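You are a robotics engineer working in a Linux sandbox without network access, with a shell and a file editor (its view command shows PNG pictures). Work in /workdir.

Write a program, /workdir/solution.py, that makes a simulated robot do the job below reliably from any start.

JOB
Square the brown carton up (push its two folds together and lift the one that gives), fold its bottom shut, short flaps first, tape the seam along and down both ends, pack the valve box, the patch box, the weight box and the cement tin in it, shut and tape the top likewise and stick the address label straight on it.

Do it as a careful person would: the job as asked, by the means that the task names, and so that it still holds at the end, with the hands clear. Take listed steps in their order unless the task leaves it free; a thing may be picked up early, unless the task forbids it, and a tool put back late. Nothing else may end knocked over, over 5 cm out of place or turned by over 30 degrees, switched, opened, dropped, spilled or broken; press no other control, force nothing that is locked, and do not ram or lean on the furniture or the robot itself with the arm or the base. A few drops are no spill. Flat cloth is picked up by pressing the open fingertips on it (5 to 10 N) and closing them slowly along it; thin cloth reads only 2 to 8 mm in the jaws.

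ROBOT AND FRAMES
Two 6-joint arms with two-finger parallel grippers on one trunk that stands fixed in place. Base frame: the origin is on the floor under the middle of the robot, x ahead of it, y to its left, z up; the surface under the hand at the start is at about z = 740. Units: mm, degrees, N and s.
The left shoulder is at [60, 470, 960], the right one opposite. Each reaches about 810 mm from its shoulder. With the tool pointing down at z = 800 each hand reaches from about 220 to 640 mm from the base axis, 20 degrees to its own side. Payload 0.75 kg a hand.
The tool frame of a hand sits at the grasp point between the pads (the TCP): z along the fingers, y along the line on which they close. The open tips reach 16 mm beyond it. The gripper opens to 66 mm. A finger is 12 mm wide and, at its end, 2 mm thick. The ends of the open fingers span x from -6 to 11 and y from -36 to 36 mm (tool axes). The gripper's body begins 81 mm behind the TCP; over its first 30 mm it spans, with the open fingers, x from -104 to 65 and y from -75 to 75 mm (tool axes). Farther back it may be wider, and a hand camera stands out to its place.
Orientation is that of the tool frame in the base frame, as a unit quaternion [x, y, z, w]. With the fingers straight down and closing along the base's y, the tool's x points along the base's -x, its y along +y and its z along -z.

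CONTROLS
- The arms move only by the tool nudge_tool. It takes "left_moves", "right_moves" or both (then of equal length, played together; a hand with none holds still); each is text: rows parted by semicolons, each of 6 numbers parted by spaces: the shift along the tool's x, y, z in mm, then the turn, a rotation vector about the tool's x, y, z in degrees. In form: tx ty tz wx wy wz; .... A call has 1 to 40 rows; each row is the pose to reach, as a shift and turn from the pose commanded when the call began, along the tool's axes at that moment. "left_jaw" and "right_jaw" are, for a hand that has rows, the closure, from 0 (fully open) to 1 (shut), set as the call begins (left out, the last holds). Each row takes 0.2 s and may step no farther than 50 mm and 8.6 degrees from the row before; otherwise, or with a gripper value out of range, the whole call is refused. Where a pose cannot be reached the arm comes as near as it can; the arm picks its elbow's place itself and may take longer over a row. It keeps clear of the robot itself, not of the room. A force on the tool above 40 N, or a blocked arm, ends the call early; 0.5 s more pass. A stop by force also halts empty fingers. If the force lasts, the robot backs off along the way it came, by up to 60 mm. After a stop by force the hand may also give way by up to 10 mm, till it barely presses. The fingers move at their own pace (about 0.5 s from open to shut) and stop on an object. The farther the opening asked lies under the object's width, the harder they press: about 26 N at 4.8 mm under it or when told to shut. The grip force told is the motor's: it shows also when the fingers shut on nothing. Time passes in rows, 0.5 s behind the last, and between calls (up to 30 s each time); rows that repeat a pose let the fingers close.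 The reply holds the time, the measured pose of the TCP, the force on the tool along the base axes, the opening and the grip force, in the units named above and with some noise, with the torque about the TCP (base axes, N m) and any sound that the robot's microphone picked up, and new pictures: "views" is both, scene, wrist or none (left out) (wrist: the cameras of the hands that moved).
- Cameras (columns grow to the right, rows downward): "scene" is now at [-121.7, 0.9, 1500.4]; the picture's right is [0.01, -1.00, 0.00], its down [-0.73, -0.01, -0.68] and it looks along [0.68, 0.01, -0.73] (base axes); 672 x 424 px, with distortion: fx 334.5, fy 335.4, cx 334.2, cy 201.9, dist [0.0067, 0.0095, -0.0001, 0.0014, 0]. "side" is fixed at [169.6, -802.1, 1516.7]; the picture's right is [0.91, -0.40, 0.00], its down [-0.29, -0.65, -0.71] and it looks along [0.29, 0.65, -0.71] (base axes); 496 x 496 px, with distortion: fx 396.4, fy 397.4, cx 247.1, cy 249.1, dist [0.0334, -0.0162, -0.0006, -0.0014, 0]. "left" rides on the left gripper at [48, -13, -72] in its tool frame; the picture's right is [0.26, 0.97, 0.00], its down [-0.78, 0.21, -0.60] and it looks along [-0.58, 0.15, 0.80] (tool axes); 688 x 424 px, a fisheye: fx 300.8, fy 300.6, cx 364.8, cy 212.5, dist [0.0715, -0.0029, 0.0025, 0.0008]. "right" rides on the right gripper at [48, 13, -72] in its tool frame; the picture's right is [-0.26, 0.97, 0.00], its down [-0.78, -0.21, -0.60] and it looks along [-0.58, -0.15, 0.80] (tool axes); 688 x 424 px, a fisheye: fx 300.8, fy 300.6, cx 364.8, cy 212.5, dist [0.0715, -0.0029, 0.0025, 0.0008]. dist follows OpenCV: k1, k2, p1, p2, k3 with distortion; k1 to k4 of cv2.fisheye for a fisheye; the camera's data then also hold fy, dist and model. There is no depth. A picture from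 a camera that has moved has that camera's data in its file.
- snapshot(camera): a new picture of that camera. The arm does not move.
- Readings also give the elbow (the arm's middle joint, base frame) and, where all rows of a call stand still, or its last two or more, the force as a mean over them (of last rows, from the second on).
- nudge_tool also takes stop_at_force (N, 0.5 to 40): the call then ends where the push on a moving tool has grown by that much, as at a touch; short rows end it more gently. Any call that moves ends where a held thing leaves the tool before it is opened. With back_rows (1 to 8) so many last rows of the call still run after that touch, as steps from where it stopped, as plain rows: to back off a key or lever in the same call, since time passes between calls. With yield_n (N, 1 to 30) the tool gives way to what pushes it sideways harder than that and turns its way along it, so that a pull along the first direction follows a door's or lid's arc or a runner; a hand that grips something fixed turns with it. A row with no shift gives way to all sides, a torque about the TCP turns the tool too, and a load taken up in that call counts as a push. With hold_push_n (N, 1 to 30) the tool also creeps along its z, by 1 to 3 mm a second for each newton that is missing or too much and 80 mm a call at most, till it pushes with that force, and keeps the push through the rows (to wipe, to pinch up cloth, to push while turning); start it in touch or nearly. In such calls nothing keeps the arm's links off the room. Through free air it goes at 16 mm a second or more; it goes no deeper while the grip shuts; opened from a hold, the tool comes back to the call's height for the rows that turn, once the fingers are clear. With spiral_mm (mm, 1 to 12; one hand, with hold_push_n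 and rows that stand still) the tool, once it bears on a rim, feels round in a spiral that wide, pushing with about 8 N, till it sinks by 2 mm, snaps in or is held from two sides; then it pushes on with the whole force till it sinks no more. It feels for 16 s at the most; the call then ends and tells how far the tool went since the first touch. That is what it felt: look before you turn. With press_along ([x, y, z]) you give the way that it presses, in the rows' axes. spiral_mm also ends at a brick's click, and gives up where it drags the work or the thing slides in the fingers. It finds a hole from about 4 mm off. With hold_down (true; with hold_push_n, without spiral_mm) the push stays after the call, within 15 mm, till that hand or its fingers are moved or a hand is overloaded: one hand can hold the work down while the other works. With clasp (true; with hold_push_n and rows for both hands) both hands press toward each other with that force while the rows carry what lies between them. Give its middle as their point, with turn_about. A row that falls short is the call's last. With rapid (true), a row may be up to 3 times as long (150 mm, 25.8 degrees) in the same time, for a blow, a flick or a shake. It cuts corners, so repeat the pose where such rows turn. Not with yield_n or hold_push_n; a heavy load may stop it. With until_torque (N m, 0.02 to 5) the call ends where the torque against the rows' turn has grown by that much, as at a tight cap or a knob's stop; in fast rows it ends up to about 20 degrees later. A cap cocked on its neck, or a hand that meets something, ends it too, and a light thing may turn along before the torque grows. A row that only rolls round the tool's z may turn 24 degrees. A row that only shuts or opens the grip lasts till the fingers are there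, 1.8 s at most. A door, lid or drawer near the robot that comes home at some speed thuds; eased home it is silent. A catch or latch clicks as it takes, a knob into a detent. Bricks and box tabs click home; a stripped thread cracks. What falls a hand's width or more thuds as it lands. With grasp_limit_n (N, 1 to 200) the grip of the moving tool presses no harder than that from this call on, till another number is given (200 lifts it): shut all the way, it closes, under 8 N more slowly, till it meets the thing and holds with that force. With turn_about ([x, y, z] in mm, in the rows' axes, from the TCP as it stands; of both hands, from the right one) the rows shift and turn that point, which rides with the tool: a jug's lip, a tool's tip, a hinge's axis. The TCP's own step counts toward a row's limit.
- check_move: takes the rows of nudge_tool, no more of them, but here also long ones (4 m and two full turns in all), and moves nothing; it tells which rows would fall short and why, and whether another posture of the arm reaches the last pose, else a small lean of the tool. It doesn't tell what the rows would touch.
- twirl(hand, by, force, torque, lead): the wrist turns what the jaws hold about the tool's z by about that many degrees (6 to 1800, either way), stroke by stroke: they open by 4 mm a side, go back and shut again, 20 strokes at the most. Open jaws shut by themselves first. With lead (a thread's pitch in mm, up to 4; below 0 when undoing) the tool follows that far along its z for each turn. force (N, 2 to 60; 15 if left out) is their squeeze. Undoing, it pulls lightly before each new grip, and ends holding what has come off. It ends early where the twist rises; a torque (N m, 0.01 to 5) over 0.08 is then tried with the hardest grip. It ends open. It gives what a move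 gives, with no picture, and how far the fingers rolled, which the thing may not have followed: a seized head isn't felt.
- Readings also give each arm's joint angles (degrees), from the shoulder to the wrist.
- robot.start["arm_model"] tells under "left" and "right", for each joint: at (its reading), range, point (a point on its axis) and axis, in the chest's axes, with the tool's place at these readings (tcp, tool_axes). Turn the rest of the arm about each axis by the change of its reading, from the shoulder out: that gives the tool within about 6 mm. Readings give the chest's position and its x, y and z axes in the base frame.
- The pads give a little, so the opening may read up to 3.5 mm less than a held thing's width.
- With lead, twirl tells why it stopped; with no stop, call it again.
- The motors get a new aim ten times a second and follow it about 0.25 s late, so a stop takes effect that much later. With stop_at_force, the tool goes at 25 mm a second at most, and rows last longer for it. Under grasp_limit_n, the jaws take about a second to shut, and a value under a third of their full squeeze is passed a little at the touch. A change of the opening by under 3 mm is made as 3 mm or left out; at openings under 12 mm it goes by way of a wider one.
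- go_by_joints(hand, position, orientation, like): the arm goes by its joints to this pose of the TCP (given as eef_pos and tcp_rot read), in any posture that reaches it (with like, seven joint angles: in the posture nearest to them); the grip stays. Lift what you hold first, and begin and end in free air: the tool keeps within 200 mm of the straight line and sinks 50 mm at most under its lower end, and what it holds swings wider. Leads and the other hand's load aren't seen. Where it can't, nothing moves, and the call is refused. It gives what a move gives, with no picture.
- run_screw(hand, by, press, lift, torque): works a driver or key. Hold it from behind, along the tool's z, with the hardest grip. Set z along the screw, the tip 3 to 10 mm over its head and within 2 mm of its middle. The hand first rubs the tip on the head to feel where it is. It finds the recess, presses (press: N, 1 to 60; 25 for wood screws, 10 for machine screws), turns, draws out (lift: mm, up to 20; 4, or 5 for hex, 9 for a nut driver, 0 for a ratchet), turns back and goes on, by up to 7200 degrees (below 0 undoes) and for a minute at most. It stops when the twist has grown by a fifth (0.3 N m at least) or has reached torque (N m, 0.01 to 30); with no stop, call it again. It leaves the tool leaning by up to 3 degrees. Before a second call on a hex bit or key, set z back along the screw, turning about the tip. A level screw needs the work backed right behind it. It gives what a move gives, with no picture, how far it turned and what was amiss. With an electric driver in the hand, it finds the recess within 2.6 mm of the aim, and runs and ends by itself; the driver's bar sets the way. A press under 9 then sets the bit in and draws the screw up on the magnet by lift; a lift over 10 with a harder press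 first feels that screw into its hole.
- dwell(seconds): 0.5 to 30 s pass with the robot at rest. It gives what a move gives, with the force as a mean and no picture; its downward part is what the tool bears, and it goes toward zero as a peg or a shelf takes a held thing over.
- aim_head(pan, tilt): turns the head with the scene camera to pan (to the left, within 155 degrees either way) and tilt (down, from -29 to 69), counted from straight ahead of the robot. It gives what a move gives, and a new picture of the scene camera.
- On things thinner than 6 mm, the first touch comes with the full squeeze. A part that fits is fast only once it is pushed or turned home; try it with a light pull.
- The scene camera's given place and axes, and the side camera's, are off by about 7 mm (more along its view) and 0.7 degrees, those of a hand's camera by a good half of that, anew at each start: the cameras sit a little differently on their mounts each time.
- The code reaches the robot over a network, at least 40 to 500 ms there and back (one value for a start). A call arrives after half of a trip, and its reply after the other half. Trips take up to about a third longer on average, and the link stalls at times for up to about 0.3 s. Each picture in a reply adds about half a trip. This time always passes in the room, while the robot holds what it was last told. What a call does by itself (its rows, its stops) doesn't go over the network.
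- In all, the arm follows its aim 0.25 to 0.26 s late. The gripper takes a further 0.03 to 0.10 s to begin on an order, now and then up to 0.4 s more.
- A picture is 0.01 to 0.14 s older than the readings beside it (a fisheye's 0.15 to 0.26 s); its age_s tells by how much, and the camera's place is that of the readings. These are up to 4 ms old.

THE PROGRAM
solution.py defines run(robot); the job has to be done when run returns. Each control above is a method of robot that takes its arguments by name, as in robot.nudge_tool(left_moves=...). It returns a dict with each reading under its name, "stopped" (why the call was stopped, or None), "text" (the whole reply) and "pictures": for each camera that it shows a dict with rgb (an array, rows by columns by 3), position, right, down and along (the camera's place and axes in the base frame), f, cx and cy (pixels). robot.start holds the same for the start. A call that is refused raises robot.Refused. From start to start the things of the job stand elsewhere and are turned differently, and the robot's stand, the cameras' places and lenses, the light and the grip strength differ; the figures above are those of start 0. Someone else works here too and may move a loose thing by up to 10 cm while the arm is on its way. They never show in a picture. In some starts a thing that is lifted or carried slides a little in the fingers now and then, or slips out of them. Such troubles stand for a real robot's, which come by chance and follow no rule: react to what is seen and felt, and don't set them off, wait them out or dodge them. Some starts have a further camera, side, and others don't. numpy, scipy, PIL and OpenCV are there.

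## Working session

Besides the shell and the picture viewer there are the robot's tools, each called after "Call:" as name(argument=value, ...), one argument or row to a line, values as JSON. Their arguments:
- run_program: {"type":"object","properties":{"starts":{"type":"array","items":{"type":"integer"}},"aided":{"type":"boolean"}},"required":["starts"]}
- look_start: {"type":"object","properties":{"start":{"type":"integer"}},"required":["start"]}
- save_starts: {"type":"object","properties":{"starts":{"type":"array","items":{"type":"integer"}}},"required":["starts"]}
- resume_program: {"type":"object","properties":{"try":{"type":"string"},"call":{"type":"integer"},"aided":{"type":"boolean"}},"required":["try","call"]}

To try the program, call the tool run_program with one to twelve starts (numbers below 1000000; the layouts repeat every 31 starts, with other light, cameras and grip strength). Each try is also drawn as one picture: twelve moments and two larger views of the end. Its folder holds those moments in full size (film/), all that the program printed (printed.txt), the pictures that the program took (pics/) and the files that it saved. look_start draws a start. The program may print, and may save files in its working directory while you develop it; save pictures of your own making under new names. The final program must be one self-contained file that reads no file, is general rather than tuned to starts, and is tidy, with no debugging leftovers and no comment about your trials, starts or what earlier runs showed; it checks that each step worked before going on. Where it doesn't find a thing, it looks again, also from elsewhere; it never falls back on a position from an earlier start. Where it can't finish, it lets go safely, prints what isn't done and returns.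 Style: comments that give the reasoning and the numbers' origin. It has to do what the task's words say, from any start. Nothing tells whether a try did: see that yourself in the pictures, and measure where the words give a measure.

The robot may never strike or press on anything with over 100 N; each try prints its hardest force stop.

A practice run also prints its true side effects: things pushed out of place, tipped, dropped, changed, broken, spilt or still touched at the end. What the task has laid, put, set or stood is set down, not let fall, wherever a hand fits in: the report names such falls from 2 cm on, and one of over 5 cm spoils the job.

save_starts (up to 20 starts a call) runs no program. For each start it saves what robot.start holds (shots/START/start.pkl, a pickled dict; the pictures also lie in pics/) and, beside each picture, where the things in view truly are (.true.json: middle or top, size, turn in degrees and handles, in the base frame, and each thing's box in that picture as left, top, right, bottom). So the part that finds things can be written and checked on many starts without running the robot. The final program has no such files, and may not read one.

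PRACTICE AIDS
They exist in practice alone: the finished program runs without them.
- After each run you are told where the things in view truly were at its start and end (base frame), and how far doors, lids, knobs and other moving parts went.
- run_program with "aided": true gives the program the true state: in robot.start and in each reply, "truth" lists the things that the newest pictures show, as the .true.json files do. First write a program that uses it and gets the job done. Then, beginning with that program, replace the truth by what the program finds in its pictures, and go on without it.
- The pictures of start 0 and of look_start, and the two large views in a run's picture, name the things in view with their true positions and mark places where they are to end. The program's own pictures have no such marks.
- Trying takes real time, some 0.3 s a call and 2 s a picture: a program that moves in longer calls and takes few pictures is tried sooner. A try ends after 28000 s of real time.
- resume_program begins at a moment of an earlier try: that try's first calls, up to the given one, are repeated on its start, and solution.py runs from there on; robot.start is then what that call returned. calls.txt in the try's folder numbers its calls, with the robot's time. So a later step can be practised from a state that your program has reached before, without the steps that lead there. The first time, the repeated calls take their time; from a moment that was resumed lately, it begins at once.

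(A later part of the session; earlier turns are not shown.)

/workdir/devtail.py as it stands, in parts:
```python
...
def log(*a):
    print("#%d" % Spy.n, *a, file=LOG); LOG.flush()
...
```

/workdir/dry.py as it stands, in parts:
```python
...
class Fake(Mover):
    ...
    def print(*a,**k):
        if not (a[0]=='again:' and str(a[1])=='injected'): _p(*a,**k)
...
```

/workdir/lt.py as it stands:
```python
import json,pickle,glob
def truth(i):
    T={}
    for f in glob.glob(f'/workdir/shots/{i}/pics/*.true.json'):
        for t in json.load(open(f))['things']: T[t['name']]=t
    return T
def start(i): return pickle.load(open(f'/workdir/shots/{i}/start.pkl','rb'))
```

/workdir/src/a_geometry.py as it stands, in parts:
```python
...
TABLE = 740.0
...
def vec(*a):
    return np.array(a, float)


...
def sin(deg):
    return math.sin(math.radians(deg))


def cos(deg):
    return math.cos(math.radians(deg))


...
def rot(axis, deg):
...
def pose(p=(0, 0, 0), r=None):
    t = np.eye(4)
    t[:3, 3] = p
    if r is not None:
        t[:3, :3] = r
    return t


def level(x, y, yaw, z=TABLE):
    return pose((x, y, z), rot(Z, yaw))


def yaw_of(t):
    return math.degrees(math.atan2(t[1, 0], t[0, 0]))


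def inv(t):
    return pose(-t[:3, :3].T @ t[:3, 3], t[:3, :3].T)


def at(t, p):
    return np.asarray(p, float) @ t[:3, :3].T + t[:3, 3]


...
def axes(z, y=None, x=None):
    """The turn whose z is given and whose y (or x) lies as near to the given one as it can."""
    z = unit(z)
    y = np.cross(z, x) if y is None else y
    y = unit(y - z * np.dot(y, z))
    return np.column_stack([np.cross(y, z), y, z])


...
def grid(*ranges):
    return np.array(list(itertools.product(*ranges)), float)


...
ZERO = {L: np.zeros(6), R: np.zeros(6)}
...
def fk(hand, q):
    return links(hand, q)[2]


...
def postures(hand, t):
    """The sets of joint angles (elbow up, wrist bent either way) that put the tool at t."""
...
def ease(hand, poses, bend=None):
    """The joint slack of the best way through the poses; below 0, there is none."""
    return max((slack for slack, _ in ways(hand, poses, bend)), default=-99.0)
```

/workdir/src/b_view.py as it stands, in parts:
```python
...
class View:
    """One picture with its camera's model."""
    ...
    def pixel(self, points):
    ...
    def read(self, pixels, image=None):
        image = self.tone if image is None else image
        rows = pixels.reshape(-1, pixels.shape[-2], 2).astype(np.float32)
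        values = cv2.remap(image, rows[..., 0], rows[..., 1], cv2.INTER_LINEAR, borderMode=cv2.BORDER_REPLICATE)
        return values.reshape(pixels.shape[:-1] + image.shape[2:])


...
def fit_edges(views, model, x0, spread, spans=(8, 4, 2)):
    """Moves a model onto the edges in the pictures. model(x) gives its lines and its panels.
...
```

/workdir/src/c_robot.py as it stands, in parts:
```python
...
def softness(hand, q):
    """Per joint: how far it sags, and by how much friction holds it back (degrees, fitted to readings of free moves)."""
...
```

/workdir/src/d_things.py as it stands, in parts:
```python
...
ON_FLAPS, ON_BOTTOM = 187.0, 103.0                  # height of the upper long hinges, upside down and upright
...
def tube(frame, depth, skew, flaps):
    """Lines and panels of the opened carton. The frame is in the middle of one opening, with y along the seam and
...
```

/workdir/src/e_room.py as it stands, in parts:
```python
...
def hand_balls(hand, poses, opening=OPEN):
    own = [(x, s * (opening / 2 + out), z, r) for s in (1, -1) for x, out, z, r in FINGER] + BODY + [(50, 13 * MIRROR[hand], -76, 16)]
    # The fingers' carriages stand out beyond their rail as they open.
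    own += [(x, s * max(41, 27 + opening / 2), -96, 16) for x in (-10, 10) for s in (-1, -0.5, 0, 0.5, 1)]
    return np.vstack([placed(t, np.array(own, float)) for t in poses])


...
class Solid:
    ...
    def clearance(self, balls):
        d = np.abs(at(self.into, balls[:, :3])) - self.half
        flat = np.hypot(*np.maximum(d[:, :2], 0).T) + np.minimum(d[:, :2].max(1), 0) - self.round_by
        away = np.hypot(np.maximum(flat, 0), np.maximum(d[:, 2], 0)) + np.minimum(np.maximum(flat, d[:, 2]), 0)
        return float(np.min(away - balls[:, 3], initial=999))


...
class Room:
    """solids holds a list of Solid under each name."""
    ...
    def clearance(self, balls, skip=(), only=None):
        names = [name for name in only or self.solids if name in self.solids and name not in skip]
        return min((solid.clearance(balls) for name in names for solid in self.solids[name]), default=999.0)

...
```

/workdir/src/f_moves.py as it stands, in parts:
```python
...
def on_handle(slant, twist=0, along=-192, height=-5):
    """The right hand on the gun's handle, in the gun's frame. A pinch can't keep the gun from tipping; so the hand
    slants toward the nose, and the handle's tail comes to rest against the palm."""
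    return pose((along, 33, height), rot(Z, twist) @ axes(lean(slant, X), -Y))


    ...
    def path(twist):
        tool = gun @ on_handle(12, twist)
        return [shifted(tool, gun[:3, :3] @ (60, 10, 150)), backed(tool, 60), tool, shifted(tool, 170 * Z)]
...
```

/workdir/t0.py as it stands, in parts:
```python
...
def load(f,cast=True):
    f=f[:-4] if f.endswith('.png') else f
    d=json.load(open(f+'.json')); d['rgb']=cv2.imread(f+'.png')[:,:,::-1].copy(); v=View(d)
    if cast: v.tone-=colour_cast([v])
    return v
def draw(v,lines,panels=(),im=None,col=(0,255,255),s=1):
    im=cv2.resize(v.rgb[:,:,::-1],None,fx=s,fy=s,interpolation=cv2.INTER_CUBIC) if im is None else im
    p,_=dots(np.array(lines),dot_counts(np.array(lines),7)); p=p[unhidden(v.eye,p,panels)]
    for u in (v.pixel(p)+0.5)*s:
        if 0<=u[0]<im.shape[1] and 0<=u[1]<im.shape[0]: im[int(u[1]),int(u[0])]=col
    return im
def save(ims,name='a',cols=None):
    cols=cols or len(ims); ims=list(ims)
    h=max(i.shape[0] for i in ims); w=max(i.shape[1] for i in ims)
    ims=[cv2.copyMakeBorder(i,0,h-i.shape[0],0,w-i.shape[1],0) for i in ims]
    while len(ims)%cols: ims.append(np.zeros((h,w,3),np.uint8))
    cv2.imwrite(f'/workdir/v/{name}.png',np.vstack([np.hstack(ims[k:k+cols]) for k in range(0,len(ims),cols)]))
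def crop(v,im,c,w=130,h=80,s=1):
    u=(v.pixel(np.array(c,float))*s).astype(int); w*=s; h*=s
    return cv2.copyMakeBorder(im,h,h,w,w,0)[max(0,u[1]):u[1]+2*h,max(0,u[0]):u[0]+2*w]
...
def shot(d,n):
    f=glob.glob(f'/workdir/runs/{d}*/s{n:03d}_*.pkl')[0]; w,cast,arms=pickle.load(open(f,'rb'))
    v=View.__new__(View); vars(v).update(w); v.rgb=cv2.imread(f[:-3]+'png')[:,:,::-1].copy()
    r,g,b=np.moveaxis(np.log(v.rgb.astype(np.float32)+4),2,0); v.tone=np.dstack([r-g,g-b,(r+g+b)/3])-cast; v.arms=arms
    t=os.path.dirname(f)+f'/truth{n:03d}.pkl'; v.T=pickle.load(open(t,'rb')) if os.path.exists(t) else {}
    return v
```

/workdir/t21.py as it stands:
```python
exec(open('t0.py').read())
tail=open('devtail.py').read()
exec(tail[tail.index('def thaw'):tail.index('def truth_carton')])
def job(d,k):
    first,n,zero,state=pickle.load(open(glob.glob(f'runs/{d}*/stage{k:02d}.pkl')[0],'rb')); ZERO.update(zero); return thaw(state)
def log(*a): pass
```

```bash
cd /workdir; F() { sed "s/ [lrfk][bt]=-\?[0-9]*\b//g; s/  */ /g" | cut -c1-${1:-150}; }; sed -n '/^#339/,$p' runs/106_start8/log.txt | grep -vE "nudge_tool  heard|lag" | F 200 | head -50; echo; sed -n '/done 6/,$p' runs/106_start24/log.txt | grep -v "nudge_tool  heard" | F 170 | head -75
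```

```text
#339 taped K [ 364.1 -161.9 876.3] yaw 43.2 l_z -0.00 h_z -1.00 th 88
#342 === done 7 tape the bottom cpu 10 t 660.8
#344 held [ 43.5 4.7 -201.5 -22.2] 0.51 w 22.1 roller [ -5.9 170.5 97.4]
#344 held [ 47.2 3.1 -207.4 -17.6] 0.53 w 22.1 roller [ 12.4 163.6 91.9]
#344 held [ 40.5 -16.4 -184.6 -1.3] 0.30 w 22.1 roller [ 8.8 111.2 134.9]
#347 laid r at [ 461.9 -471.6 760. ] err [4.4 0.5 8.4] [ 0.3 -1.4 0.1] F [-3.5 0.5 21.2] w 21.8
#348 nudge_tool stopped in row 1 (right hand): the force on the tool passed its limit at 52 N (the reading [0.3, -0.5, 1.7] [-3.1, 0.2, 2.4]
#348 PRINT again: a move was stopped in row 1 (right hand): the force on the tool passed its limit at 52 N (the readings are from after the stop); the commanded pose is now the measured one [('finish_
#349 seam hold [352.5 238.3 363.7]
#355 gun [ 647.7 -392.4 769. ] 33 1.0
#359 standing [ 368.4 -160.7 43.4 -3.1 77.8 84.1 30.3 63.9] 0.51 K [ 364.1 -162. 876. ] yaw 43.2 l_z 0.00 h_z -1.00 th 88
#363 tape [[ 18. 19. 19. 21. 23. 24. 22. 21. 21. 22. 23. 22. 105. 89. 0. 0.]
 [ -5. 10. 23. 38. 50. 60. 63. 62. 59. 60. 55. 61. 0. 0. 122. 13.]]
#363 PRINT tape has a gap
#364 seam hold [352. 234.1 367.1]
#364 seam hold [352. 234.1 367.1]
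#369 standing [ 368.4 -160.9 43.4 -3.1 77.1 83.9 30.3 62.6] 0.52 K [ 364.1 -162.1 876.1] yaw 43.2 l_z -0.00 h_z -1.00 th 88
#376 gun [ 645.6 -391.1 769. ] 33 1.0
#385 held [ 47.5 -0.4 -195.7 -12.2] 0.86 w 21.8 roller [ 16.1 -348.2 -104.5]
#389 held [ 48.2 -0.4 -196.6 -13. ] 0.84 w 21.8 roller [ -2.5 -202.3 12.5]
#393 held [ 48. -0. -196.2 -13.3] 0.83 w 21.8 roller [ -3. -142. -28.9]
#404 held [ 48.5 -0.6 -195.6 -13.8] 0.80 w 21.8 roller [ 0.5 -113.4 33.2]
#423 held [ 47.5 -1.1 -196.7 -12.4] 0.75 w 21.8 roller [ -0.8 145. -5.6]
#440 taped K [ 364.2 -161.9 876.2] yaw 43.2 l_z 0.00 h_z -1.00 th 88
#445 held [ 41.5 9.1 -195.7 -15. ] 0.54 w 22.8 roller [-25.9 198.4 105.8]
#445 held [ 52.8 3.9 -200.5 -15.7] 0.40 w 22.8 roller [ 12.2 179.7 98.3]
#445 held [ 44.7 14.1 -186.2 -21.7] 0.50 w 22.8 roller [-22. 216.5 114.7]
#448 laid r at [ 467.1 -470.1 766.6] err [ 4.3 0.8 10. ] [ 0. -1.2 -0.1] F [-3.3 0. 24.4] w 21.8
#452 gun [ 647.6 -393. 769. ] 34 1.0
#455 standing [ 368.5 -161. 43.6 -2.5 79.1 85. 85.8 70.7] 0.50 K [ 364.2 -162. 876. ] yaw 43.3 l_z -0.00 h_z -1.00 th 88
#459 tape [[ 16. 19. 20. 21. 23. 23. 22. 22. 21. 23. 23. 22. 101. 92. 0. 0.]
 [ -7. 10. 24. 39. 51. 60. 63. 62. 60. 59. 62. 0. 0. 0. 128. 9.]]
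#459 PRINT tape has a gap
#460 seam hold [353.1 239.3 364.4]
#460 seam hold [353.1 239.3 364.4]
#466 standing [ 368.3 -160.9 43.6 -2.9 76.9 69.9 30.1 63.7] 0.50 K [ 364.3 -162.1 876.1] yaw 43.3 l_z -0.00 h_z -1.00 th 88
#473 gun [ 645. -390.3 769. ] 34 1.0
#482 held [ 47.5 -0.8 -194.2 -12. ] 0.86 w 21.8 roller [ 12.8 -346.4 -104.5]
#486 held [ 48.3 -0.3 -194.7 -13. ] 0.85 w 21.8 roller [ -1.6 -200.1 13.5]
#490 held [ 47.7 1.7 -198.5 -13.8] 0.62 w 21.8 roller [ -3.2 -141.5 -24.7]
#502 held [ 48.6 -1. -202. -13.2] 0.85 w 21.8 roller [ 2.3 -122.8 27.6]
#519 held [ 47. -1.1 -202.4 -12.4] 0.78 w 21.8 roller [ -3.8 145. -6.1]
#538 PRINT again: the tape gun has caught on something [('finish_taping', 2296), ('lay_tape', 2267), ('tape_wall', 2222)]
#540 seam hold [66.9 66.9 11.8]
#544 held [ 43.9 8. -197.2 -23.8] 0.41 w 24.8 roller [-53.2 140.8 32.9]
#544 held [ 45.4 6.6 -215. -1. ] 0.42 w 24.8 roller [-23.5 124.2 30.6]
#544 held [ 49.7 10.2 -185.4 -20.7] 0.28 w 24.8 roller [-33.6 156.3 30.8]
#548 laid r at [ 459.3 -475.1 762.5] err [0.6 0.6 5.9] [ 0. -0.6 -0.1] F [-6. 0.4 19.5] w 21.8
#549 nudge_tool stopped in row 1 (right hand): the force on the tool passed its limit at 40 N (the reading [-0.5, 1.9, -1.3] [-0.5, 0.3, 0.1]
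#549 PRINT again: a move was stopped in row 1 (right hand): the force on the tool passed its limit at 40 N (the readings are from after the stop); the commanded pose is now the measured one [('finish_

#257 === done 6 fold the bottom's long flaps cpu 1 t 495.5
#258 seam hold [-1.8 9.5 3.3]
#259 standing [ 375.8 -164. 43. -0.9 89.8 89.4 97.2 90.3] 0.58 K [ 382.5 -171.6 876.2] yaw 44.0 l_z 0.00 h_z -1.00 th 91
#259 seam hold [-7.1 19.7 3.3]
#262 gun [ 616. -605.5 769. ] -5 1.0
#271 held [ 51.2 -1.4 -194.7 -7. ] 0.86 w 21.9 roller [-133.8 -440.7 -120.4]
#275 held [ 51.5 -0.2 -195.1 -6.3] 0.76 w 21.9 roller [ -2.7 -197.3 15.8]
#276 [-146. -26. 153.] lag [-3.4 -2. -5.3] 21.9 rip
#279 held [ 51.6 -0.3 -195.5 -6.7] 0.80 w 21.9 roller [ -0.6 -148.8 -28.3]
#281 [-135. -26. 153.] lag [-4.4 -9.3 -6.5] 21.9
#282 [-132.5 -26. 153. ] lag [ -4.7 -11.1 -5.2] 21.9
#283 [-135. -6. 153.] lag [-4.2 -8.1 -7.7] 21.9 rip
#284 [-113. 35. 90.] lag [-0.2 -1.5 -8.4] 21.6
#287 held [ 52.5 -1.3 -200.5 -3.3] 0.89 w 21.6 roller [ 6.3 -115.9 29.6]
#288 [-113. 14. 90.] lag [0.9 1.2 0. ] 21.6
#289 [-113. 12. 90.] lag [ 1. 1.2 -1.2] 21.6
#290 [-113. 10. 90.] lag [0.8 1.2 0.6] 21.6
#291 [-113. 8. 90.] lag [-0.1 1.2 2.8] 21.6
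#292 [-113. 6. 90.] lag [0. 1.5 4.9] 21.6
#293 [-113. 4. 90.] lag [-0.5 0.9 7.5] 21.6 rip
#294 [-113. 0. 90.] lag [-0.5 0.8 10.3] 21.6
#295 [-95. 0. 90.] lag [-1.7 0.2 11.3] 21.6
#296 [-35. 0. 90.] lag [-1.1 -0.6 11. ] 21.6 rip rip
#301 [35. 0. 90.] lag [-1.4 -0.8 10.5] 21.6 rip rip
#302 [110. 0. 90.] lag [0.3 4.2 1.2] 21.6 rip rip
#303 [146. 20. 55.] lag [-2. 3.4 -5. ] 21.6
#304 [146. -6. 12.] lag [-1.1 1.9 -2.8] 21.6
#307 held [ 51.3 -0.5 -200.8 -2.9] 0.85 w 21.6 roller [ -3.1 148.2 -8.2]
#309 [135. -6. 12.] lag [ 1.7 2.6 -7.1] 21.6
#310 [132.5 -6. 12. ] lag [ 1.7 1.5 -8. ] 21.6
#311 [130. -6. 12.] lag [ 1.6 1.8 -7. ] 21.6
#312 [127.5 -6. 12. ] lag [ 2.1 1.5 -7.7] 21.6
#313 [125. -6. 12.] lag [ 0.8 1.7 -7.3] 21.6
#314 [122.5 -6. 12. ] lag [ 1.3 2.8 -7. ] 21.6
#315 [120. -6. 12.] lag [ 0.3 5.1 -6.6] 21.6 rip
#316 [122.5 -26. 12. ] lag [-0.4 2. -2.8] 21.6
#317 [120. -26. 12.] lag [-0.6 4. -7.8] 21.6
#318 [117.5 -26. 12. ] lag [-0.6 6.5 -7.5] 21.6 rip
#319 taped K [ 380.4 -170. 876.2] yaw 43.1 l_z 0.00 h_z -1.00 th 91
#320 [160. 110. 70.] lag [-1.2 1.9 -4.8] 21.6 snap
#322 === done 7 tape the bottom cpu 5 t 607.2
#324 held [ 51.5 0.4 -200.6 -2.9] 0.90 w 21.6 roller [ -3.8 166.2 105.4]
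#327 laid r at [ 419. -557.2 768.6] err [ 0.1 -0.2 2.5] [ 0. -0.2 -0.2] F [ 0.2 -0.3 12.5] w 21.6
#331 gun [ 605. -576.7 769. ] 2 1.0
#334 standing [ 372.8 -163.1 42.7 -1.8 81.8 89.2 96.4 85.1] 0.57 K [ 380.6 -170.1 876.1] yaw 43.1 l_z -0.00 h_z -1.00 th 91
#338 tape [[ 7. 5. 6. 8. 9. 11. 10. 12. 11. 13. 13. 13. 93. 91. 0. 0.]
 [ 36. 39. 45. 52. 58. 62. 65. 64. 64. 59. 55. 0. 0. 0. 6. 115.]]
#338 PRINT tape has a gap
#339 seam hold [347.8 248.3 360.4]
#339 seam hold [347.8 248.3 360.4]
#345 standing [ 372.8 -163.2 42.7 -1.8 81.8 88.9 95.6 84.9] 0.57 K [ 380.5 -170. 876. ] yaw 43.1 l_z -0.00 h_z -1.00 th 91
#352 gun [ 617.2 -575.9 769. ] 4 1.0
#361 held [ 51.5 -1.4 -195. -6. ] 0.86 w 21.6 roller [-127.6 -439.1 -116.5]
#365 held [ 54.4 -0.1 -197. -2.3] 0.76 w 21.6 roller [ 10.2 -199.6 14.4]
#366 [-146. -26. 153.] lag [-2.6 -1.6 -4.7] 21.6
#369 held [ 54.5 -0.4 -197.1 -2.3] 0.79 w 21.6 roller [ -0.5 -148.6 -30.8]
#371 [-135. -26. 153.] lag [-4. -7.8 -5. ] 21.6
#372 [-132.5 -26. 153. ] lag [-4.4 -9.3 -4.7] 21.6
#373 [-130. -26. 153.] lag [ -5.1 -10.4 -5. ] 21.6
#374 [-132.5 -6. 153. ] lag [-4.6 -7.4 -7.5] 21.6 rip
#375 [-113. 35. 90.] lag [-0.2 1.5 -7.4] 21.6
#378 held [ 54.8 -1. -196.2 -2.7] 0.85 w 21.6 roller [ -0.7 -115.1 32.9]
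#379 [-113. 14. 90.] lag [ 1. -0.3 -2.3] 21.6
#380 [-113. 12. 90.] lag [ 0.8 -0. -0.7] 21.6
#381 [-113. 10. 90.] lag [0.2 0. 1. ] 21.6
#382 [-113. 8. 90.] lag [ 0.1 -0.3 3. ] 21.6
#383 [-113. 6. 90.] lag [-0.7 -0.1 4.6] 21.6 rip
#384 [-113. 2. 90.] lag [-1.7 -0.1 9.3] 21.6
#385 [-95. 2. 90.] lag [-2.4 0.8 9.2] 21.6 rip
#386 [-35. 2. 90.] lag [-3.7 -0.7 9.4] 21.6 rip rip
#391 [35. 2. 90.] lag [-2.1 -0.1 8.8] 21.6 rip rip
#392 [110. 2. 90.] lag [-0.5 -2.1 8.9] 21.6 rip rip
#393 [146. 20. 55.] lag [-2.7 4.2 -5.2] 21.6
#394 [146. -6. 12.] lag [-2.2 0.4 -5. ] 21.6
#397 held [ 53.8 -0.2 -196.9 -1.1] 0.82 w 21.6 roller [ -1.7 147.4 -7.3]
```

```bash
cd /workdir; cat > t29.py <<'E'
exec(open('t0.py').read())
ims=[]
for d,n,x in (('106_start8',363,(368.4,-160.7,43.4)),('106_start24',338,(372.8,-163.1,42.7))):
    fs=sorted(glob.glob(f'runs/{d}/s3[3-6]*_right.png')); print(fs)
    v=shot(d,n); top=level(*x,TABLE+ON_FLAPS)
    im=draw(v,*tube(top,ON_FLAPS,0,(90,)*4))
    for p in v.pixel(at(top,grid([0],(125,-125),(-12,-31)))): cv2.circle(im,tuple(p.astype(int)),2,(255,0,0),-1)
    ims.append(im)
save(ims)
E
python3 t29.py
```

```text
['runs/106_start8/s344_right.png', 'runs/106_start8/s363_right.png']
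['runs/106_start24/s338_right.png', 'runs/106_start24/s352_right.png', 'runs/106_start24/s361_right.png', 'runs/106_start24/s365_right.png', 'runs/106_start24/s369_right.png']
```

View /workdir/v/a.png

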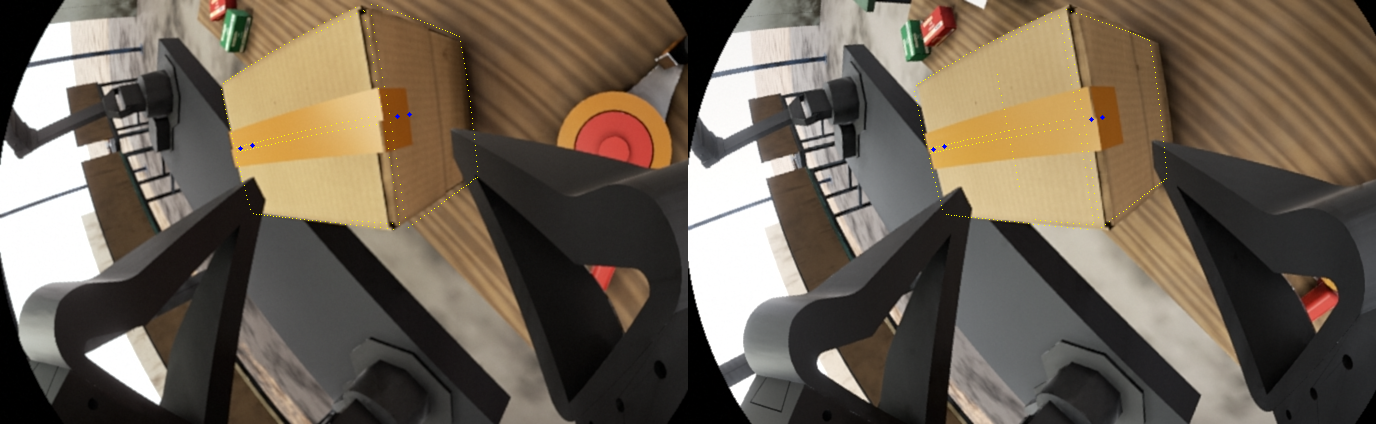

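```bash
cd /workdir; cat > t29.py <<'E'
exec(open('t0.py').read())
ims=[]
for n in (282,339,359):
    v=shot('106_start8',n); im=cv2.resize(v.rgb[:,:,::-1],None,fx=3,fy=3,interpolation=cv2.INTER_CUBIC); ims.append(crop(v,im,(365,-160,900),80,65,3))
for n in (252,328):
    ims.append(cv2.resize(shot('106_start8',n).rgb[:,:,::-1],None,fx=.7,fy=.7))
save(ims,cols=3)
E
python3 t29.py; grep -E "^#(41[0-9]|42[0-9]|43[0-9]|44[01]) " runs/106_start8/log.txt | grep -v nudge | sed "s/  */ /g" | cut -c1-80;  grep -E "^#(52[0-9]|53[0-9]) " runs/106_start8/log.txt | grep -v nudge | sed "s/  */ /g" | cut -c1-80
```

```text
#410 [-113. 2. 90.] lag [-1.2 2.4 9.6] 21.8
#411 [-95. 2. 90.] lag [-2.6 0.1 9.6] 21.8 rip
#412 [-35. 2. 90.] lag [-2.8 1.2 9.1] 21.8 rip rip
#417 [35. 2. 90.] lag [-2.5 -0. 8.8] 21.8 rip rip
#418 [110. 2. 90.] lag [-0.4 -1.7 8.5] 21.8 rip rip
#419 [146. 20. 55.] lag [-1.8 2.7 -5.8] 21.8
#420 [146. -6. 12.] lag [-1.6 2. -5.6] 21.8
#423 held [ 47.5 -1.1 -196.7 -12.4] 0.75 w 21.8 roller [ -0.8 145. -5.6]
#425 [135. -6. 12.] lag [ 0.8 2.7 -5.1] 21.8
#426 [132.5 -6. 12. ] lag [ 0.1 3.8 -3.9] 21.8
#427 [130. -6. 12.] lag [-0.4 5.2 -4.2] 22.1
#428 [127.5 -6. 12. ] lag [-1.1 6.3 -4.8] 22.1
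#429 [125. -6. 12.] lag [-1. 5.5 -5.1] 22.4
#430 [122.5 -6. 12. ] lag [-1.4 5.5 -5.2] 22.8
#431 [120. -6. 12.] lag [-0. 3.6 -5.5] 23.4
#432 [117.5 -6. 12. ] lag [-0.8 4.7 -4.7] 23.4
#433 [115. -6. 12.] lag [-1.8 5.3 -3.7] 23.8
#434 [117.5 -26. 12. ] lag [-0.9 2.9 -3.7] 23.8
#435 [115. -26. 12.] lag [-0.8 5.5 -4.2] 23.8
#436 [112.5 -26. 12. ] lag [-1.6 6.7 -3.8] 23.8
#437 [110. -26. 12.] lag [-2.1 8.2 -3. ] 23.8
#438 [107.5 -26. 12. ] lag [-3. 9. -3.4] 24.1
#439 [105. -26. 12.] lag [-3.5 10.7 -2.4] 24.4
#440 taped K [ 364.2 -161.9 876.2] yaw 43.2 l_z 0.00 h_z -1.00 th 88 lb=90 rb=90
#441 [160. 110. 70.] lag [ 0.7 2.7 -6.3] 22.8 snap
#521 [135. -6. 12.] lag [ 1.3 -0.3 -5.2] 21.8
#522 [132.5 -6. 12. ] lag [ 0.4 0.6 -5.3] 21.8
#523 [130. -6. 12.] lag [-0.3 1.7 -4.7] 21.8
#524 [127.5 -6. 12. ] lag [-0.7 3.3 -3.7] 21.8
#525 [125. -6. 12.] lag [-1.4 4.5 -4.6] 22.1
#526 [122.5 -6. 12. ] lag [-2.3 5.1 -3.6] 22.4
#527 [120. -6. 12.] lag [-2.1 6.2 -4.4] 22.8
#528 [117.5 -6. 12. ] lag [-1.6 4.3 -4.5] 23.1
#529 [115. -6. 12.] lag [-2.1 5.9 -4.5] 23.4
#530 [117.5 -26. 12. ] lag [-1.9 2.4 -2.8] 23.4
#531 [115. -26. 12.] lag [-2.3 4.2 -4.1] 23.4
#532 [112.5 -26. 12. ] lag [-3. 5.4 -2.8] 23.8
#533 [110. -26. 12.] lag [-3.6 6.7 -3. ] 23.8
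#534 [107.5 -26. 12. ] lag [-4. 8. -3.2] 24.1
#535 [105. -26. 12.] lag [-3.6 7.7 -3.4] 24.4
#536 [102.5 -26. 12. ] lag [-4.3 9.1 -2.9] 24.8
#537 [100. -26. 12.] lag [-4.4 9.7 -3.3] 24.8
#538 [ 97.5 -26. 12. ] lag [-4.7 11.4 -3. ] 25.1
#538 PRINT again: the tape gun has caught on something [('finish_taping', 2296),
```

View /workdir/v/a.png

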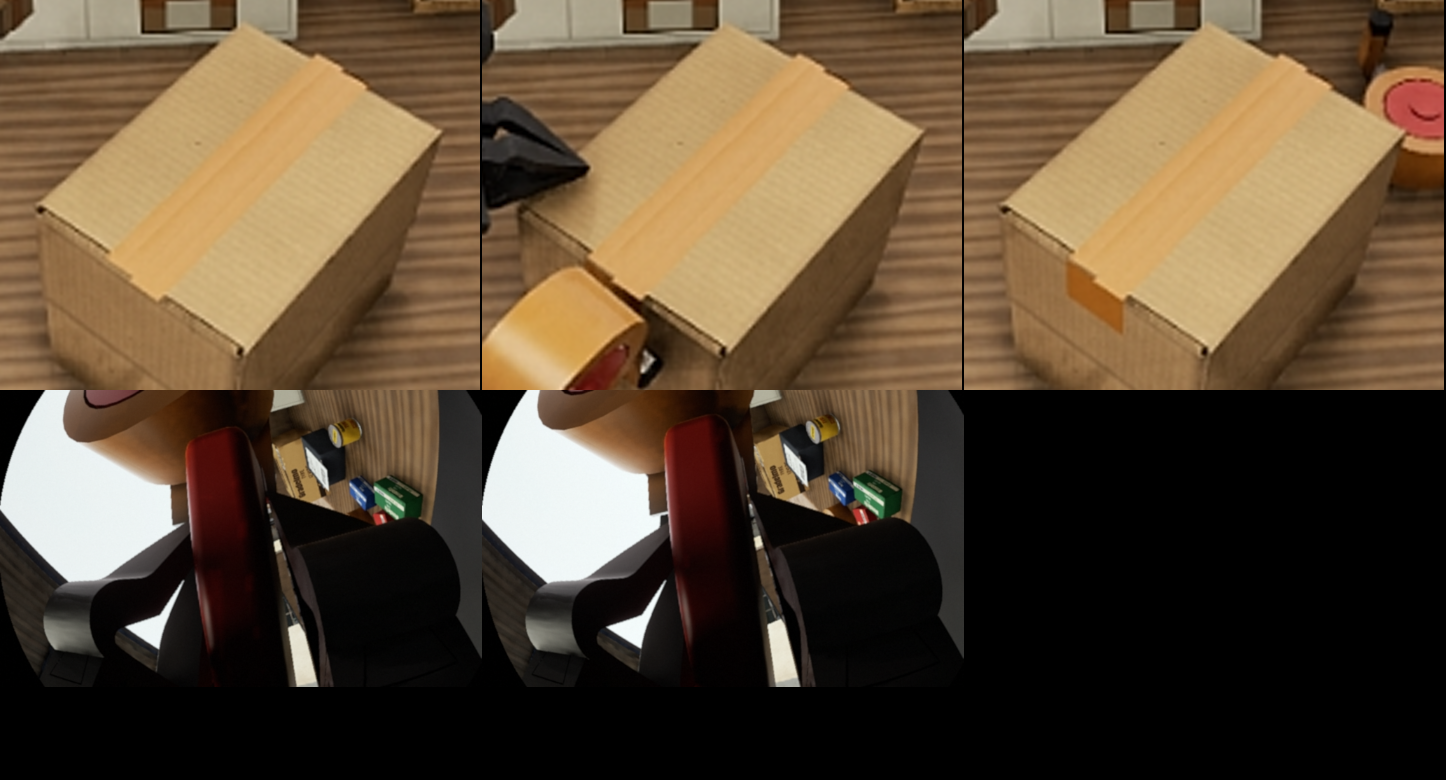

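```bash
cd /workdir; cat > t30.py <<'E'
exec(open('t21.py').read())
def roll2(top,along,height,pitch,bank,swing=8): return top @ pose((0, along, height), rot(Z, swing) @ axes(-X, x=-Y * cos(pitch) - Z * sin(pitch)) @ rot(X, -bank))
room=Room()
def told(t):
    q=[q for q in postures(R,t) if q[4]>0]
    if not q: return None
    return fk(R,q[0]-ZERO[R]-softness(R,q[0])[0])
for d,k in (('104_start17',18),('104_start13',18),('105_start17',18),('106_start1',18),('106_start22',18),('106_start0',18),('106_start5',18),('106_start8',8),('106_start24',8)):
    try: J=job(d,k)
    except: J=job(d,17); J.hold=vec(48,0,-196,-9)
    print(d,J.top[:3,3],round(yaw_of(J.top)),J.hold,ZERO[R])
    out=[]
    for p,b,h in ((12,0,-26),(12,10,-26),(8,15,-22),(8,15,-6),(4,15,-6),(4,0,-26),(0,0,-26)):
        ts=[roll2(J.top,a,h,p,b)@on_handle(*J.hold) for a in (146,128)]
        tt=told(ts[1])
        out.append('%d/%d/%d: e%.0f c%.0f r%.0f'%(p,b,h,ease(R,ts,1),room.clearance(hand_balls(R,ts[1:],22)),room.clearance(hand_balls(R,[tt],22)) if tt is not None else -99))
    print('   ',' | '.join(out))
E
python3 t30.py; grep -h -i -A3 "check_move" runs/0*/printed.txt | head -10; grep -h "out of reach" runs/104_start17/log.txt | cut -c1-300
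```

```text
104_start17 [ 394.8 -192.1  843. ] 37 [  48.    0. -196.   -9.] [ 1.5 -0.2  0.4 -3.4 -1.3  1.6]
    12/0/-26: e12 c12 r24 | 12/10/-26: e14 c23 r35 | 8/15/-22: e11 c13 r25 | 8/15/-6: e13 c29 r41 | 4/15/-6: e9 c10 r22 | 4/0/-26: e-25 c-24 r-12 | 0/0/-26: e-47 c-42 r-30
104_start13 [ 402.5 -186.4  843. ] 38 [  50.5   -0.7 -198.3   -6.6] [ 0.5  0.5 -0.6 -2.2  3.4 -1.4]
    12/0/-26: e12 c14 r27 | 12/10/-26: e13 c25 r38 | 8/15/-22: e10 c14 r28 | 8/15/-6: e12 c30 r44 | 4/15/-6: e8 c11 r25 | 4/0/-26: e-21 c-23 r-10 | 0/0/-26: e-44 c-41 r-29
105_start17 [ 396.8 -190.9  843. ] 38 [  50.2   -0.6 -196.9   -8.3] [ 1.5 -0.2  0.4 -3.4 -1.3  1.6]
    12/0/-26: e12 c14 r26 | 12/10/-26: e14 c24 r37 | 8/15/-22: e10 c13 r26 | 8/15/-6: e12 c29 r42 | 4/15/-6: e8 c10 r23 | 4/0/-26: e-23 c-23 r-11 | 0/0/-26: e-45 c-41 r-29
106_start1 [ 392.4 -193.3  843. ] 36 [  49.5    4.1 -196.   -16.9] [-0.7  0.2 -0.9  1.2  0.9 -2.5]
    12/0/-26: e8 c8 r22 | 12/10/-26: e10 c16 r31 | 8/15/-22: e7 c5 r21 | 8/15/-6: e9 c21 r37 | 4/15/-6: e5 c2 r18 | 4/0/-26: e-31 c-29 r-13 | 0/0/-26: e-99 c-48 r-31
106_start22 [ 411.8 -175.9  843. ] 37 [  48.6   -0.8 -195.6   -9.3] [-2.1 -0.   0.2  6.6 -1.5  0.3]
    12/0/-26: e10 c13 r42 | 12/10/-26: e12 c24 r52 | 8/15/-22: e8 c14 r42 | 8/15/-6: e10 c30 r58 | 4/15/-6: e6 c11 r40 | 4/0/-26: e-21 c-23 r6 | 0/0/-26: e-43 c-41 r-12
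106_start0 [ 411.3 -174.4  843. ] 37 [  48.4   -1.8 -195.7  -11.5] [-0.4  0.  -0.1 -0.1 -0.6  0.6]
    12/0/-26: e9 c15 r31 | 12/10/-26: e11 c25 r42 | 8/15/-22: e7 c14 r32 | 8/15/-6: e9 c30 r48 | 4/15/-6: e5 c11 r29 | 4/0/-26: e-18 c-22 r-4 | 0/0/-26: e-40 c-40 r-23
106_start5 [ 406.  -179.7  843. ] 39 [  50.8   -0.2 -198.9   -5. ] [ 0.4  0.7 -0.4 -1.   1.4  2. ]
    12/0/-26: e12 c14 r32 | 12/10/-26: e14 c25 r44 | 8/15/-22: e11 c14 r33 | 8/15/-6: e13 c30 r49 | 4/15/-6: e9 c10 r30 | 4/0/-26: e-23 c-23 r-4 | 0/0/-26: e-46 c-42 r-23
106_start8 [ 368.2 -160.7  927. ] 43 [  42.9    2.4 -197.5  -17.4] [-1.3  0.3 -1.2  4.   1.3 -0.7]
    12/0/-26: e24 c93 r110 | 12/10/-26: e26 c103 r120 | 8/15/-22: e24 c93 r111 | 8/15/-6: e25 c109 r127 | 4/15/-6: e22 c90 r109 | 4/0/-26: e18 c57 r75 | 0/0/-26: e15 c39 r58
106_start24 [ 375.8 -164.   927. ] 43 [  51.3   -0.5 -200.8   -2.9] [ 0.5  0.2  0.2 -2.2 -0.4 -0.1]
    12/0/-26: e21 c99 r114 | 12/10/-26: e22 c110 r125 | 8/15/-22: e19 c99 r115 | 8/15/-6: e20 c115 r131 | 4/15/-6: e17 c95 r112 | 4/0/-26: e14 c61 r77 | 0/0/-26: e11 c43 r58
#524 nudge_tool  right hand out of reach, approached as far as the arm can: row 6 (row 6: the arm would meet the robot's body; short by 4.0 mm and 0.0 degrees) | heard: rip
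#634 nudge_tool  right hand out of reach, approached as far as the arm can: row 6 (row 6: the arm would meet the robot's body; short by 3.0 mm and 0.0 degrees)
#738 nudge_tool  right hand out of reach, approached as far as the arm can: row 6 (row 6: the arm would meet the robot's body; short by 3.0 mm and 0.0 degrees)
```

```bash
cd /workdir; cat > t31.py <<'E'
exec(open('t0.py').read())
ims=[]
for d in sorted(glob.glob('runs/10[456]_*')):
    rip=None; x=None; n0=0
    for l in open(d+'/log.txt'):
        m=re.match(r'#(\d+) standing \[(.*?)\] ([\d.]+) K \[(.*?)\] yaw (\S+) l_z \S+ h_z (\S+)',l)
        if m: x=np.array(m[2].split(),float); K=np.array(m[4].split(),float); hz=float(m[6])
        m=re.match(r'#(\d+) \[\s*(\S+)\s+-26\.\s+153\.\s*\] lag \[(.*?)\].*rip',l)
        if m: rip=float(m[2])+float(m[3].split()[1]); xr=x.copy(); Kr=K.copy()
        m=re.match(r'#(\d+) tape \[',l)
        if m and rip and int(m[1])>n0:
            n=int(m[1]); n0=n+200; v=shot(d[5:]+'/../'+d[5:],n) if 0 else None
            f=f'{d}/s{n:03d}_right'
            if not os.path.exists(f+'.pkl'): continue
            w,cast,arms=pickle.load(open(f+'.pkl','rb')); v=View.__new__(View); vars(v).update(w); v.rgb=cv2.imread(f+'.png')[:,:,::-1].copy()
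            r,g,b=np.moveaxis(np.log(v.rgb.astype(np.float32)+4),2,0); v.tone=np.dstack([r-g,g-b,(r+g+b)/3])-cast
            H=ON_FLAPS if hz<0 else ON_BOTTOM; top=level(*x[:3],TABLE+H); out=''
            for sp in (0.1,3):
                model=lambda y: tube(top@level(*y),H,0,(90,)*4)
                y,s=max((fit_edges([v],model,g,(6,6,2,sp),(16,8,4,2)) for g in grid((0,),(-8,0,8),[0],[2])),key=lambda f:f[1])
                out+=' fit %s %.2f'%(y,s)
            # wall as felt, in this top's frame, allowing for how far the carton has truly moved since
            felt=at(inv(top),at(level(*xr[:3]),(0,rip,0))+np.r_[(K-Kr)[:2],0])[1]
            print(d[5:],n,H,out,'felt %.1f'%(felt+135))
            ims.append(cv2.resize(draw(v,*model(y))[:260,200:560],None,fx=1,fy=1))
save(ims[:12],cols=4)
E
python3 t31.py
```

```text
104_start13 291 187.0  fit [-1.1  2.  -0.8  2. ] 0.35 fit [-1.1  2.1 -0.8  1.9] 0.35 felt -0.6
104_start13 677 103.0  fit [-1.2  2.5 -0.   2. ] 0.40 fit [-1.2  2.6 -0.   1.8] 0.40 felt -0.2
104_start17 278 187.0  fit [ 0.1  3.2 -0.9  2. ] 0.30 fit [-0.1  2.2 -0.9  2.8] 0.31 felt 1.2
104_start2 289 187.0  fit [-1.2 -1.5 -0.7  2. ] 0.37 fit [-1.1 -1.3 -0.7  1.7] 0.37 felt -2.2
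104_start4 285 187.0  fit [-0.1 -0.5 -1.2  2. ] 0.27 fit [ 2.1  2.9 -1.  -2.9] 0.32 felt 0.8
104_start4 596 103.0  fit [ 1.8 -0.4  1.3  2. ] 0.27 fit [ 1.5  2.2 -0.1 -2.9] 0.35 felt 0.4
105_start17 547 103.0  fit [-0.2  2.5  0.4  2. ] 0.36 fit [-0.2  2.5  0.5  2.1] 0.37 felt 0.3
106_start0 311 187.0  fit [-0.8  2.  -0.2  2. ] 0.33 fit [-0.8  1.3 -0.4  2.1] 0.32 felt 1.2
106_start0 583 103.0  fit [-0.9  2.7  0.7  2. ] 0.39 fit [-0.9  2.5  0.8  2.6] 0.39 felt -0.7
106_start1 257 187.0  fit [-1.3  6.5  0.1  2. ] 0.35 fit [-1.3  6.4  0.1  2.3] 0.35 felt 0.6
106_start1 570 103.0  fit [-1.9  1.8  0.1  2. ] 0.34 fit [-1.9  1.5  0.1  3.2] 0.39 felt 0.1
106_start22 322 187.0  fit [1.3 4.2 0.8 2. ] 0.27 fit [ 0.9  1.9 -0.7 -0.4] 0.31 felt 0.4
106_start22 600 103.0  fit [ 0.6 -0.   0.7  2. ] 0.29 fit [ 0.5  2.1 -0.  -0.5] 0.35 felt -2.0
106_start24 338 187.0  fit [  0.4 -12.    0.7   2. ] 0.27 fit [ -0.2 -10.6   0.4  -0.2] 0.31 felt -13.3
106_start24 618 187.0  fit [  0.1 -12.9   0.5   1.9] 0.28 fit [  0.1 -12.    0.5   0.2] 0.32 felt -9.9
106_start24 824 187.0  fit [  1.2 -12.6   0.3   1.9] 0.27 fit [  1.2 -11.6   0.3   0.1] 0.32 felt -13.5
106_start5 347 187.0  fit [-3.  -2.5 -0.6  2. ] 0.25 fit [-1.5  0.1 -0.  -2. ] 0.30 felt -1.2
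106_start5 625 103.0  fit [-3.  -4.5 -0.2  2. ] 0.31 fit [-1.3 -0.3  0.3 -2.4] 0.35 felt -3.0
106_start8 363 187.0  fit [0.2 7.2 0.2 2. ] 0.30 fit [ 0.   8.1 -0.1  0.6] 0.32 felt 6.9
```

View /workdir/v/a.png

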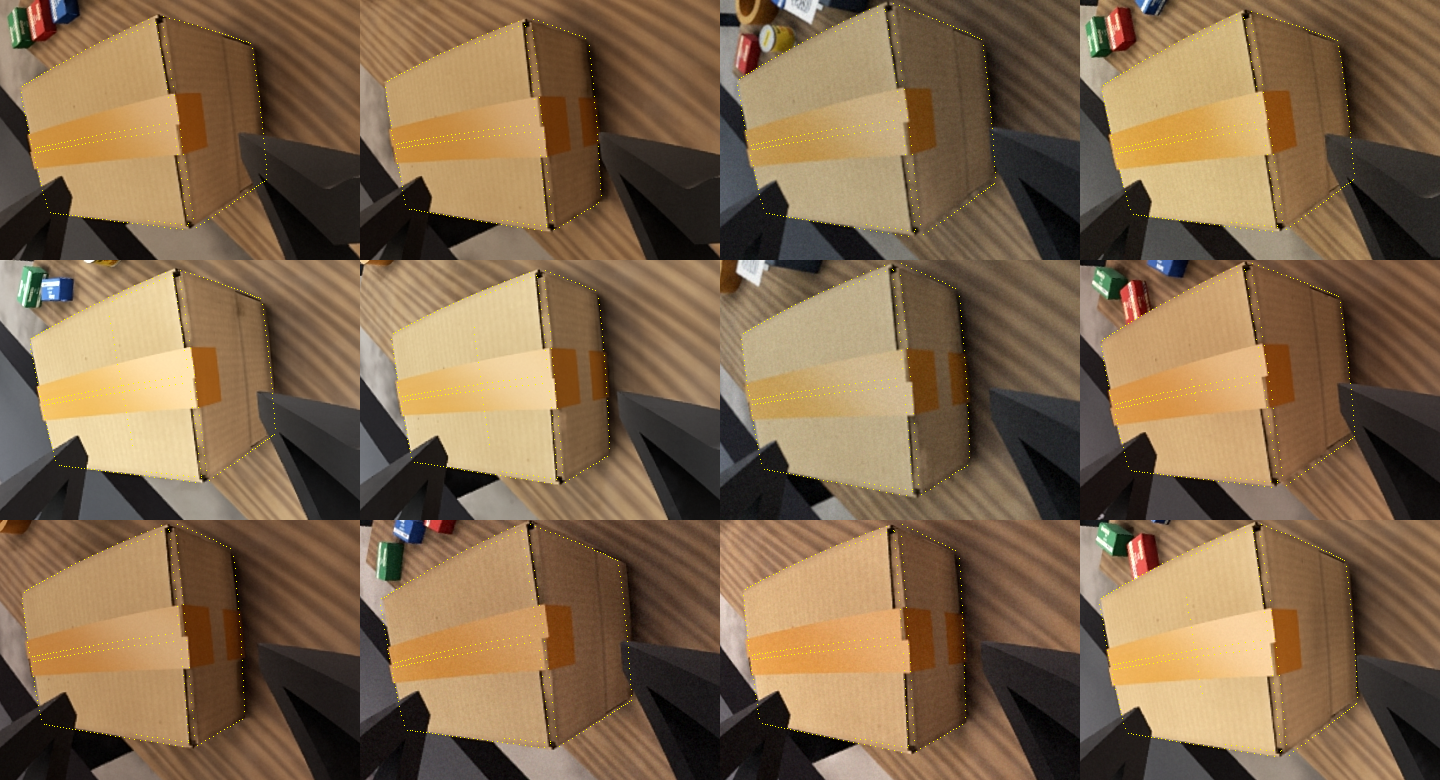

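```bash
cd /workdir; for s in 24 8 22; do echo == $s; sed -n '1,/done 2/p' runs/106_start$s/log.txt | grep -E "err'|^#[0-9]+ \[|flat|gun" | sed "s/np.float64//g; s/array//g; s/ [lrfk][bt]=-\?[0-9]*\b//g; s/  */ /g" | cut -c1-170 | head -16; done; grep -h "^#[0-9]* gun" runs/106_start24/log.txt | head -3; python3 - <<'E'
import pickle,glob
for f in sorted(glob.glob('/workdir/runs/106_start24/truth*.pkl')):
    T=pickle.load(open(f,'rb'))
    if 'red tape gun' in T: print(f[-12:],T['red tape gun']); break
E
```

```text
== 24
#28 [ 1.9 0.2 -0.1 -5. -0.4 2.7 2.7 0. -0.4 -0.2 -0. -0.1 0.5 0.2 0.2 -2.2 -0.4 -0.1 -0.8 -3.4 -1.2 -0.2 -0.1 -0. -23. 16.1 2.4 1.3 0.9 0.6]
#31 flat [489.1 -52.2 -5.2] 0.71 no carton in truth
#34 valve box (85, 48, 42) [310.2 72.9] -13 ('err', ([-3.8, 4.9]), -2, 0)
#39 patch box (80, 52, 32) [338.3 213.6] 100 ('err', ([0.3, 2.6]), -1, 0)
#41 weight box (70, 45, 34) [473.9 195.4] -8 ('err', ([-0.1, 3.4]), 1, 0)
#43 cement tin (50, 50, 52) [420.2 19.1] 1 ('err', ([-2.8, 5.1]), 76, 0)
#45 gun [ 606.7 -602.2 769. ] -5 1.0
#48 patch box (80, 52, 32) [339.9 212.4] 101 ('err', ([1.9, 1.4]), 0, 0)
#60 patch box (80, 52, 32) [360. 225.] 140 ('err', ([22., 14.]), 39, 0)
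#63 valve box (85, 48, 42) [315.4 70.2] -11 ('err', ([1.4, 2.2]), 0, 0)
#75 valve box (85, 48, 42) [300. 300.] 45 ('err', ([-14., 232.]), 56, 0)
#78 cement tin (50, 50, 52) [425.6 13.9] 1 ('err', ([ 2.6, -0.1]), 76, 0)
#90 cement tin (50, 50, 52) [570. 180.] 1 ('err', ([147., 166.]), 76, 0)
== 8
#28 [-0.4 -0.1 -0.1 0.1 0.3 6.2 5. 2.7 6.5 -0.1 0.2 0.1 -1.3 0.3 -1.2 4. 1.3 -0.7 5.1 -2.2 4.2 -0.1 -0.5 -0.4 1.1 -7.6 0.2 0.3 0.3 -0.8]
#31 flat [400.9 108.9 -0.6] 0.67 no carton in truth
#34 valve box (85, 48, 42) [306.8 195.3] 154 ('err', ([1.8, 3.3]), 3, 0)
#36 patch box (80, 52, 32) [350.8 370.3] 119 ('err', ([4.8, 6.3]), -4, 0)
#38 weight box (70, 45, 34) [447.5 325.1] -7 ('err', ([1.5, 3.1]), 6, 0)
#40 cement tin (50, 50, 52) [472. 178.4] -1 ('err', ([5. , 5.4]), -64, 0)
#42 gun [ 645.2 -399.6 769. ] 31 1.0
#45 valve box (85, 48, 42) [307.4 193.9] 152 ('err', ([2.4, 1.9]), 1, 0)
#57 valve box (85, 48, 42) [320. 270.] 180 ('err', ([15., 78.]), 29, 0)
== 22
#28 [ 0.2 0.4 -0.2 -1.4 -0.4 -2. -1.2 -6.3 -6.4 -0.3 -0.2 -0.1 -2.1 -0. 0.2 6.6 -1.5 0.3 -1.8 -5.2 11.8 -0.2 0.2 0.2 -1.2 -5.9 6.1 0.1 -0.5 -0.3]
#31 flat [ 485.5 -144.3 -6.9] 0.69 no carton in truth
#34 valve box (85, 48, 42) [324.5 -74.7] 100 ('err', ([6.5, 2.3]), 6, 0)
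#39 patch box (80, 52, 32) [346.1 29.6] -10 ('err', ([4.1, 4.6]), 1, 0)
#41 weight box (70, 45, 34) [472.1 143.9] -8 ('err', ([5.1, 3.9]), 1, 0)
#49 cement tin (50, 50, 52) [407.2 -63.7] -3 ('err', ([5.2, 4.3]), -58, 0)
#51 gun [ 605.2 -720.8 769. ] -12 1.0
#54 patch box (80, 52, 32) [346.9 29.7] -11 ('err', ([4.9, 4.7]), 0, 0)
#64 patch box (80, 32, 52) [424.3 62.6] 156 ('err', ([-5.7, 2.6]), -11, 0)
#67 patch box (80, 52, 32) [434.5 63.4] 167 ('err', ([4.5, 3.4]), 0, 0)
#70 patch box (80, 52, 32) [434.4 63.1] 168 ('err', ([4.4, 3.1]), 1, 0)
#82 patch box (80, 52, 32) [355. 150.] -135 ('err', ([-75., 90.]), 58, 0)
#85 cement tin (50, 50, 52) [407.4 -62.2] -3 ('err', ([5.4, 5.8]), -58, 0)
#97 cement tin (50, 50, 52) [565. 120.] -3 ('err', ([163., 188.]), -58, 0)
#100 valve box (85, 48, 42) [324.1 -73.5] 96 ('err', ([6.1, 3.5]), 2, 0)
#112 valve box (85, 48, 42) [355. 270.] 90 ('err', ([ 37., 347.]), -4, 0)
#45 gun [ 606.7 -602.2  769. ] -5 1.0
#262 gun [ 616.  -605.5  769. ] -5 1.0
#331 gun [ 605.  -576.7  769. ] 2 1.0
truth005.pkl {'name': 'red tape gun', 'centre': [479.0, -542.0, 769.0], 'size': [307.0, 125.0, 58.0], 'yaw': -5.0, 'tilt': 0, 'foot_top_z': [740.0, 798.0], 'handles': [[384.0, -550.0, 769.0]]}
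```

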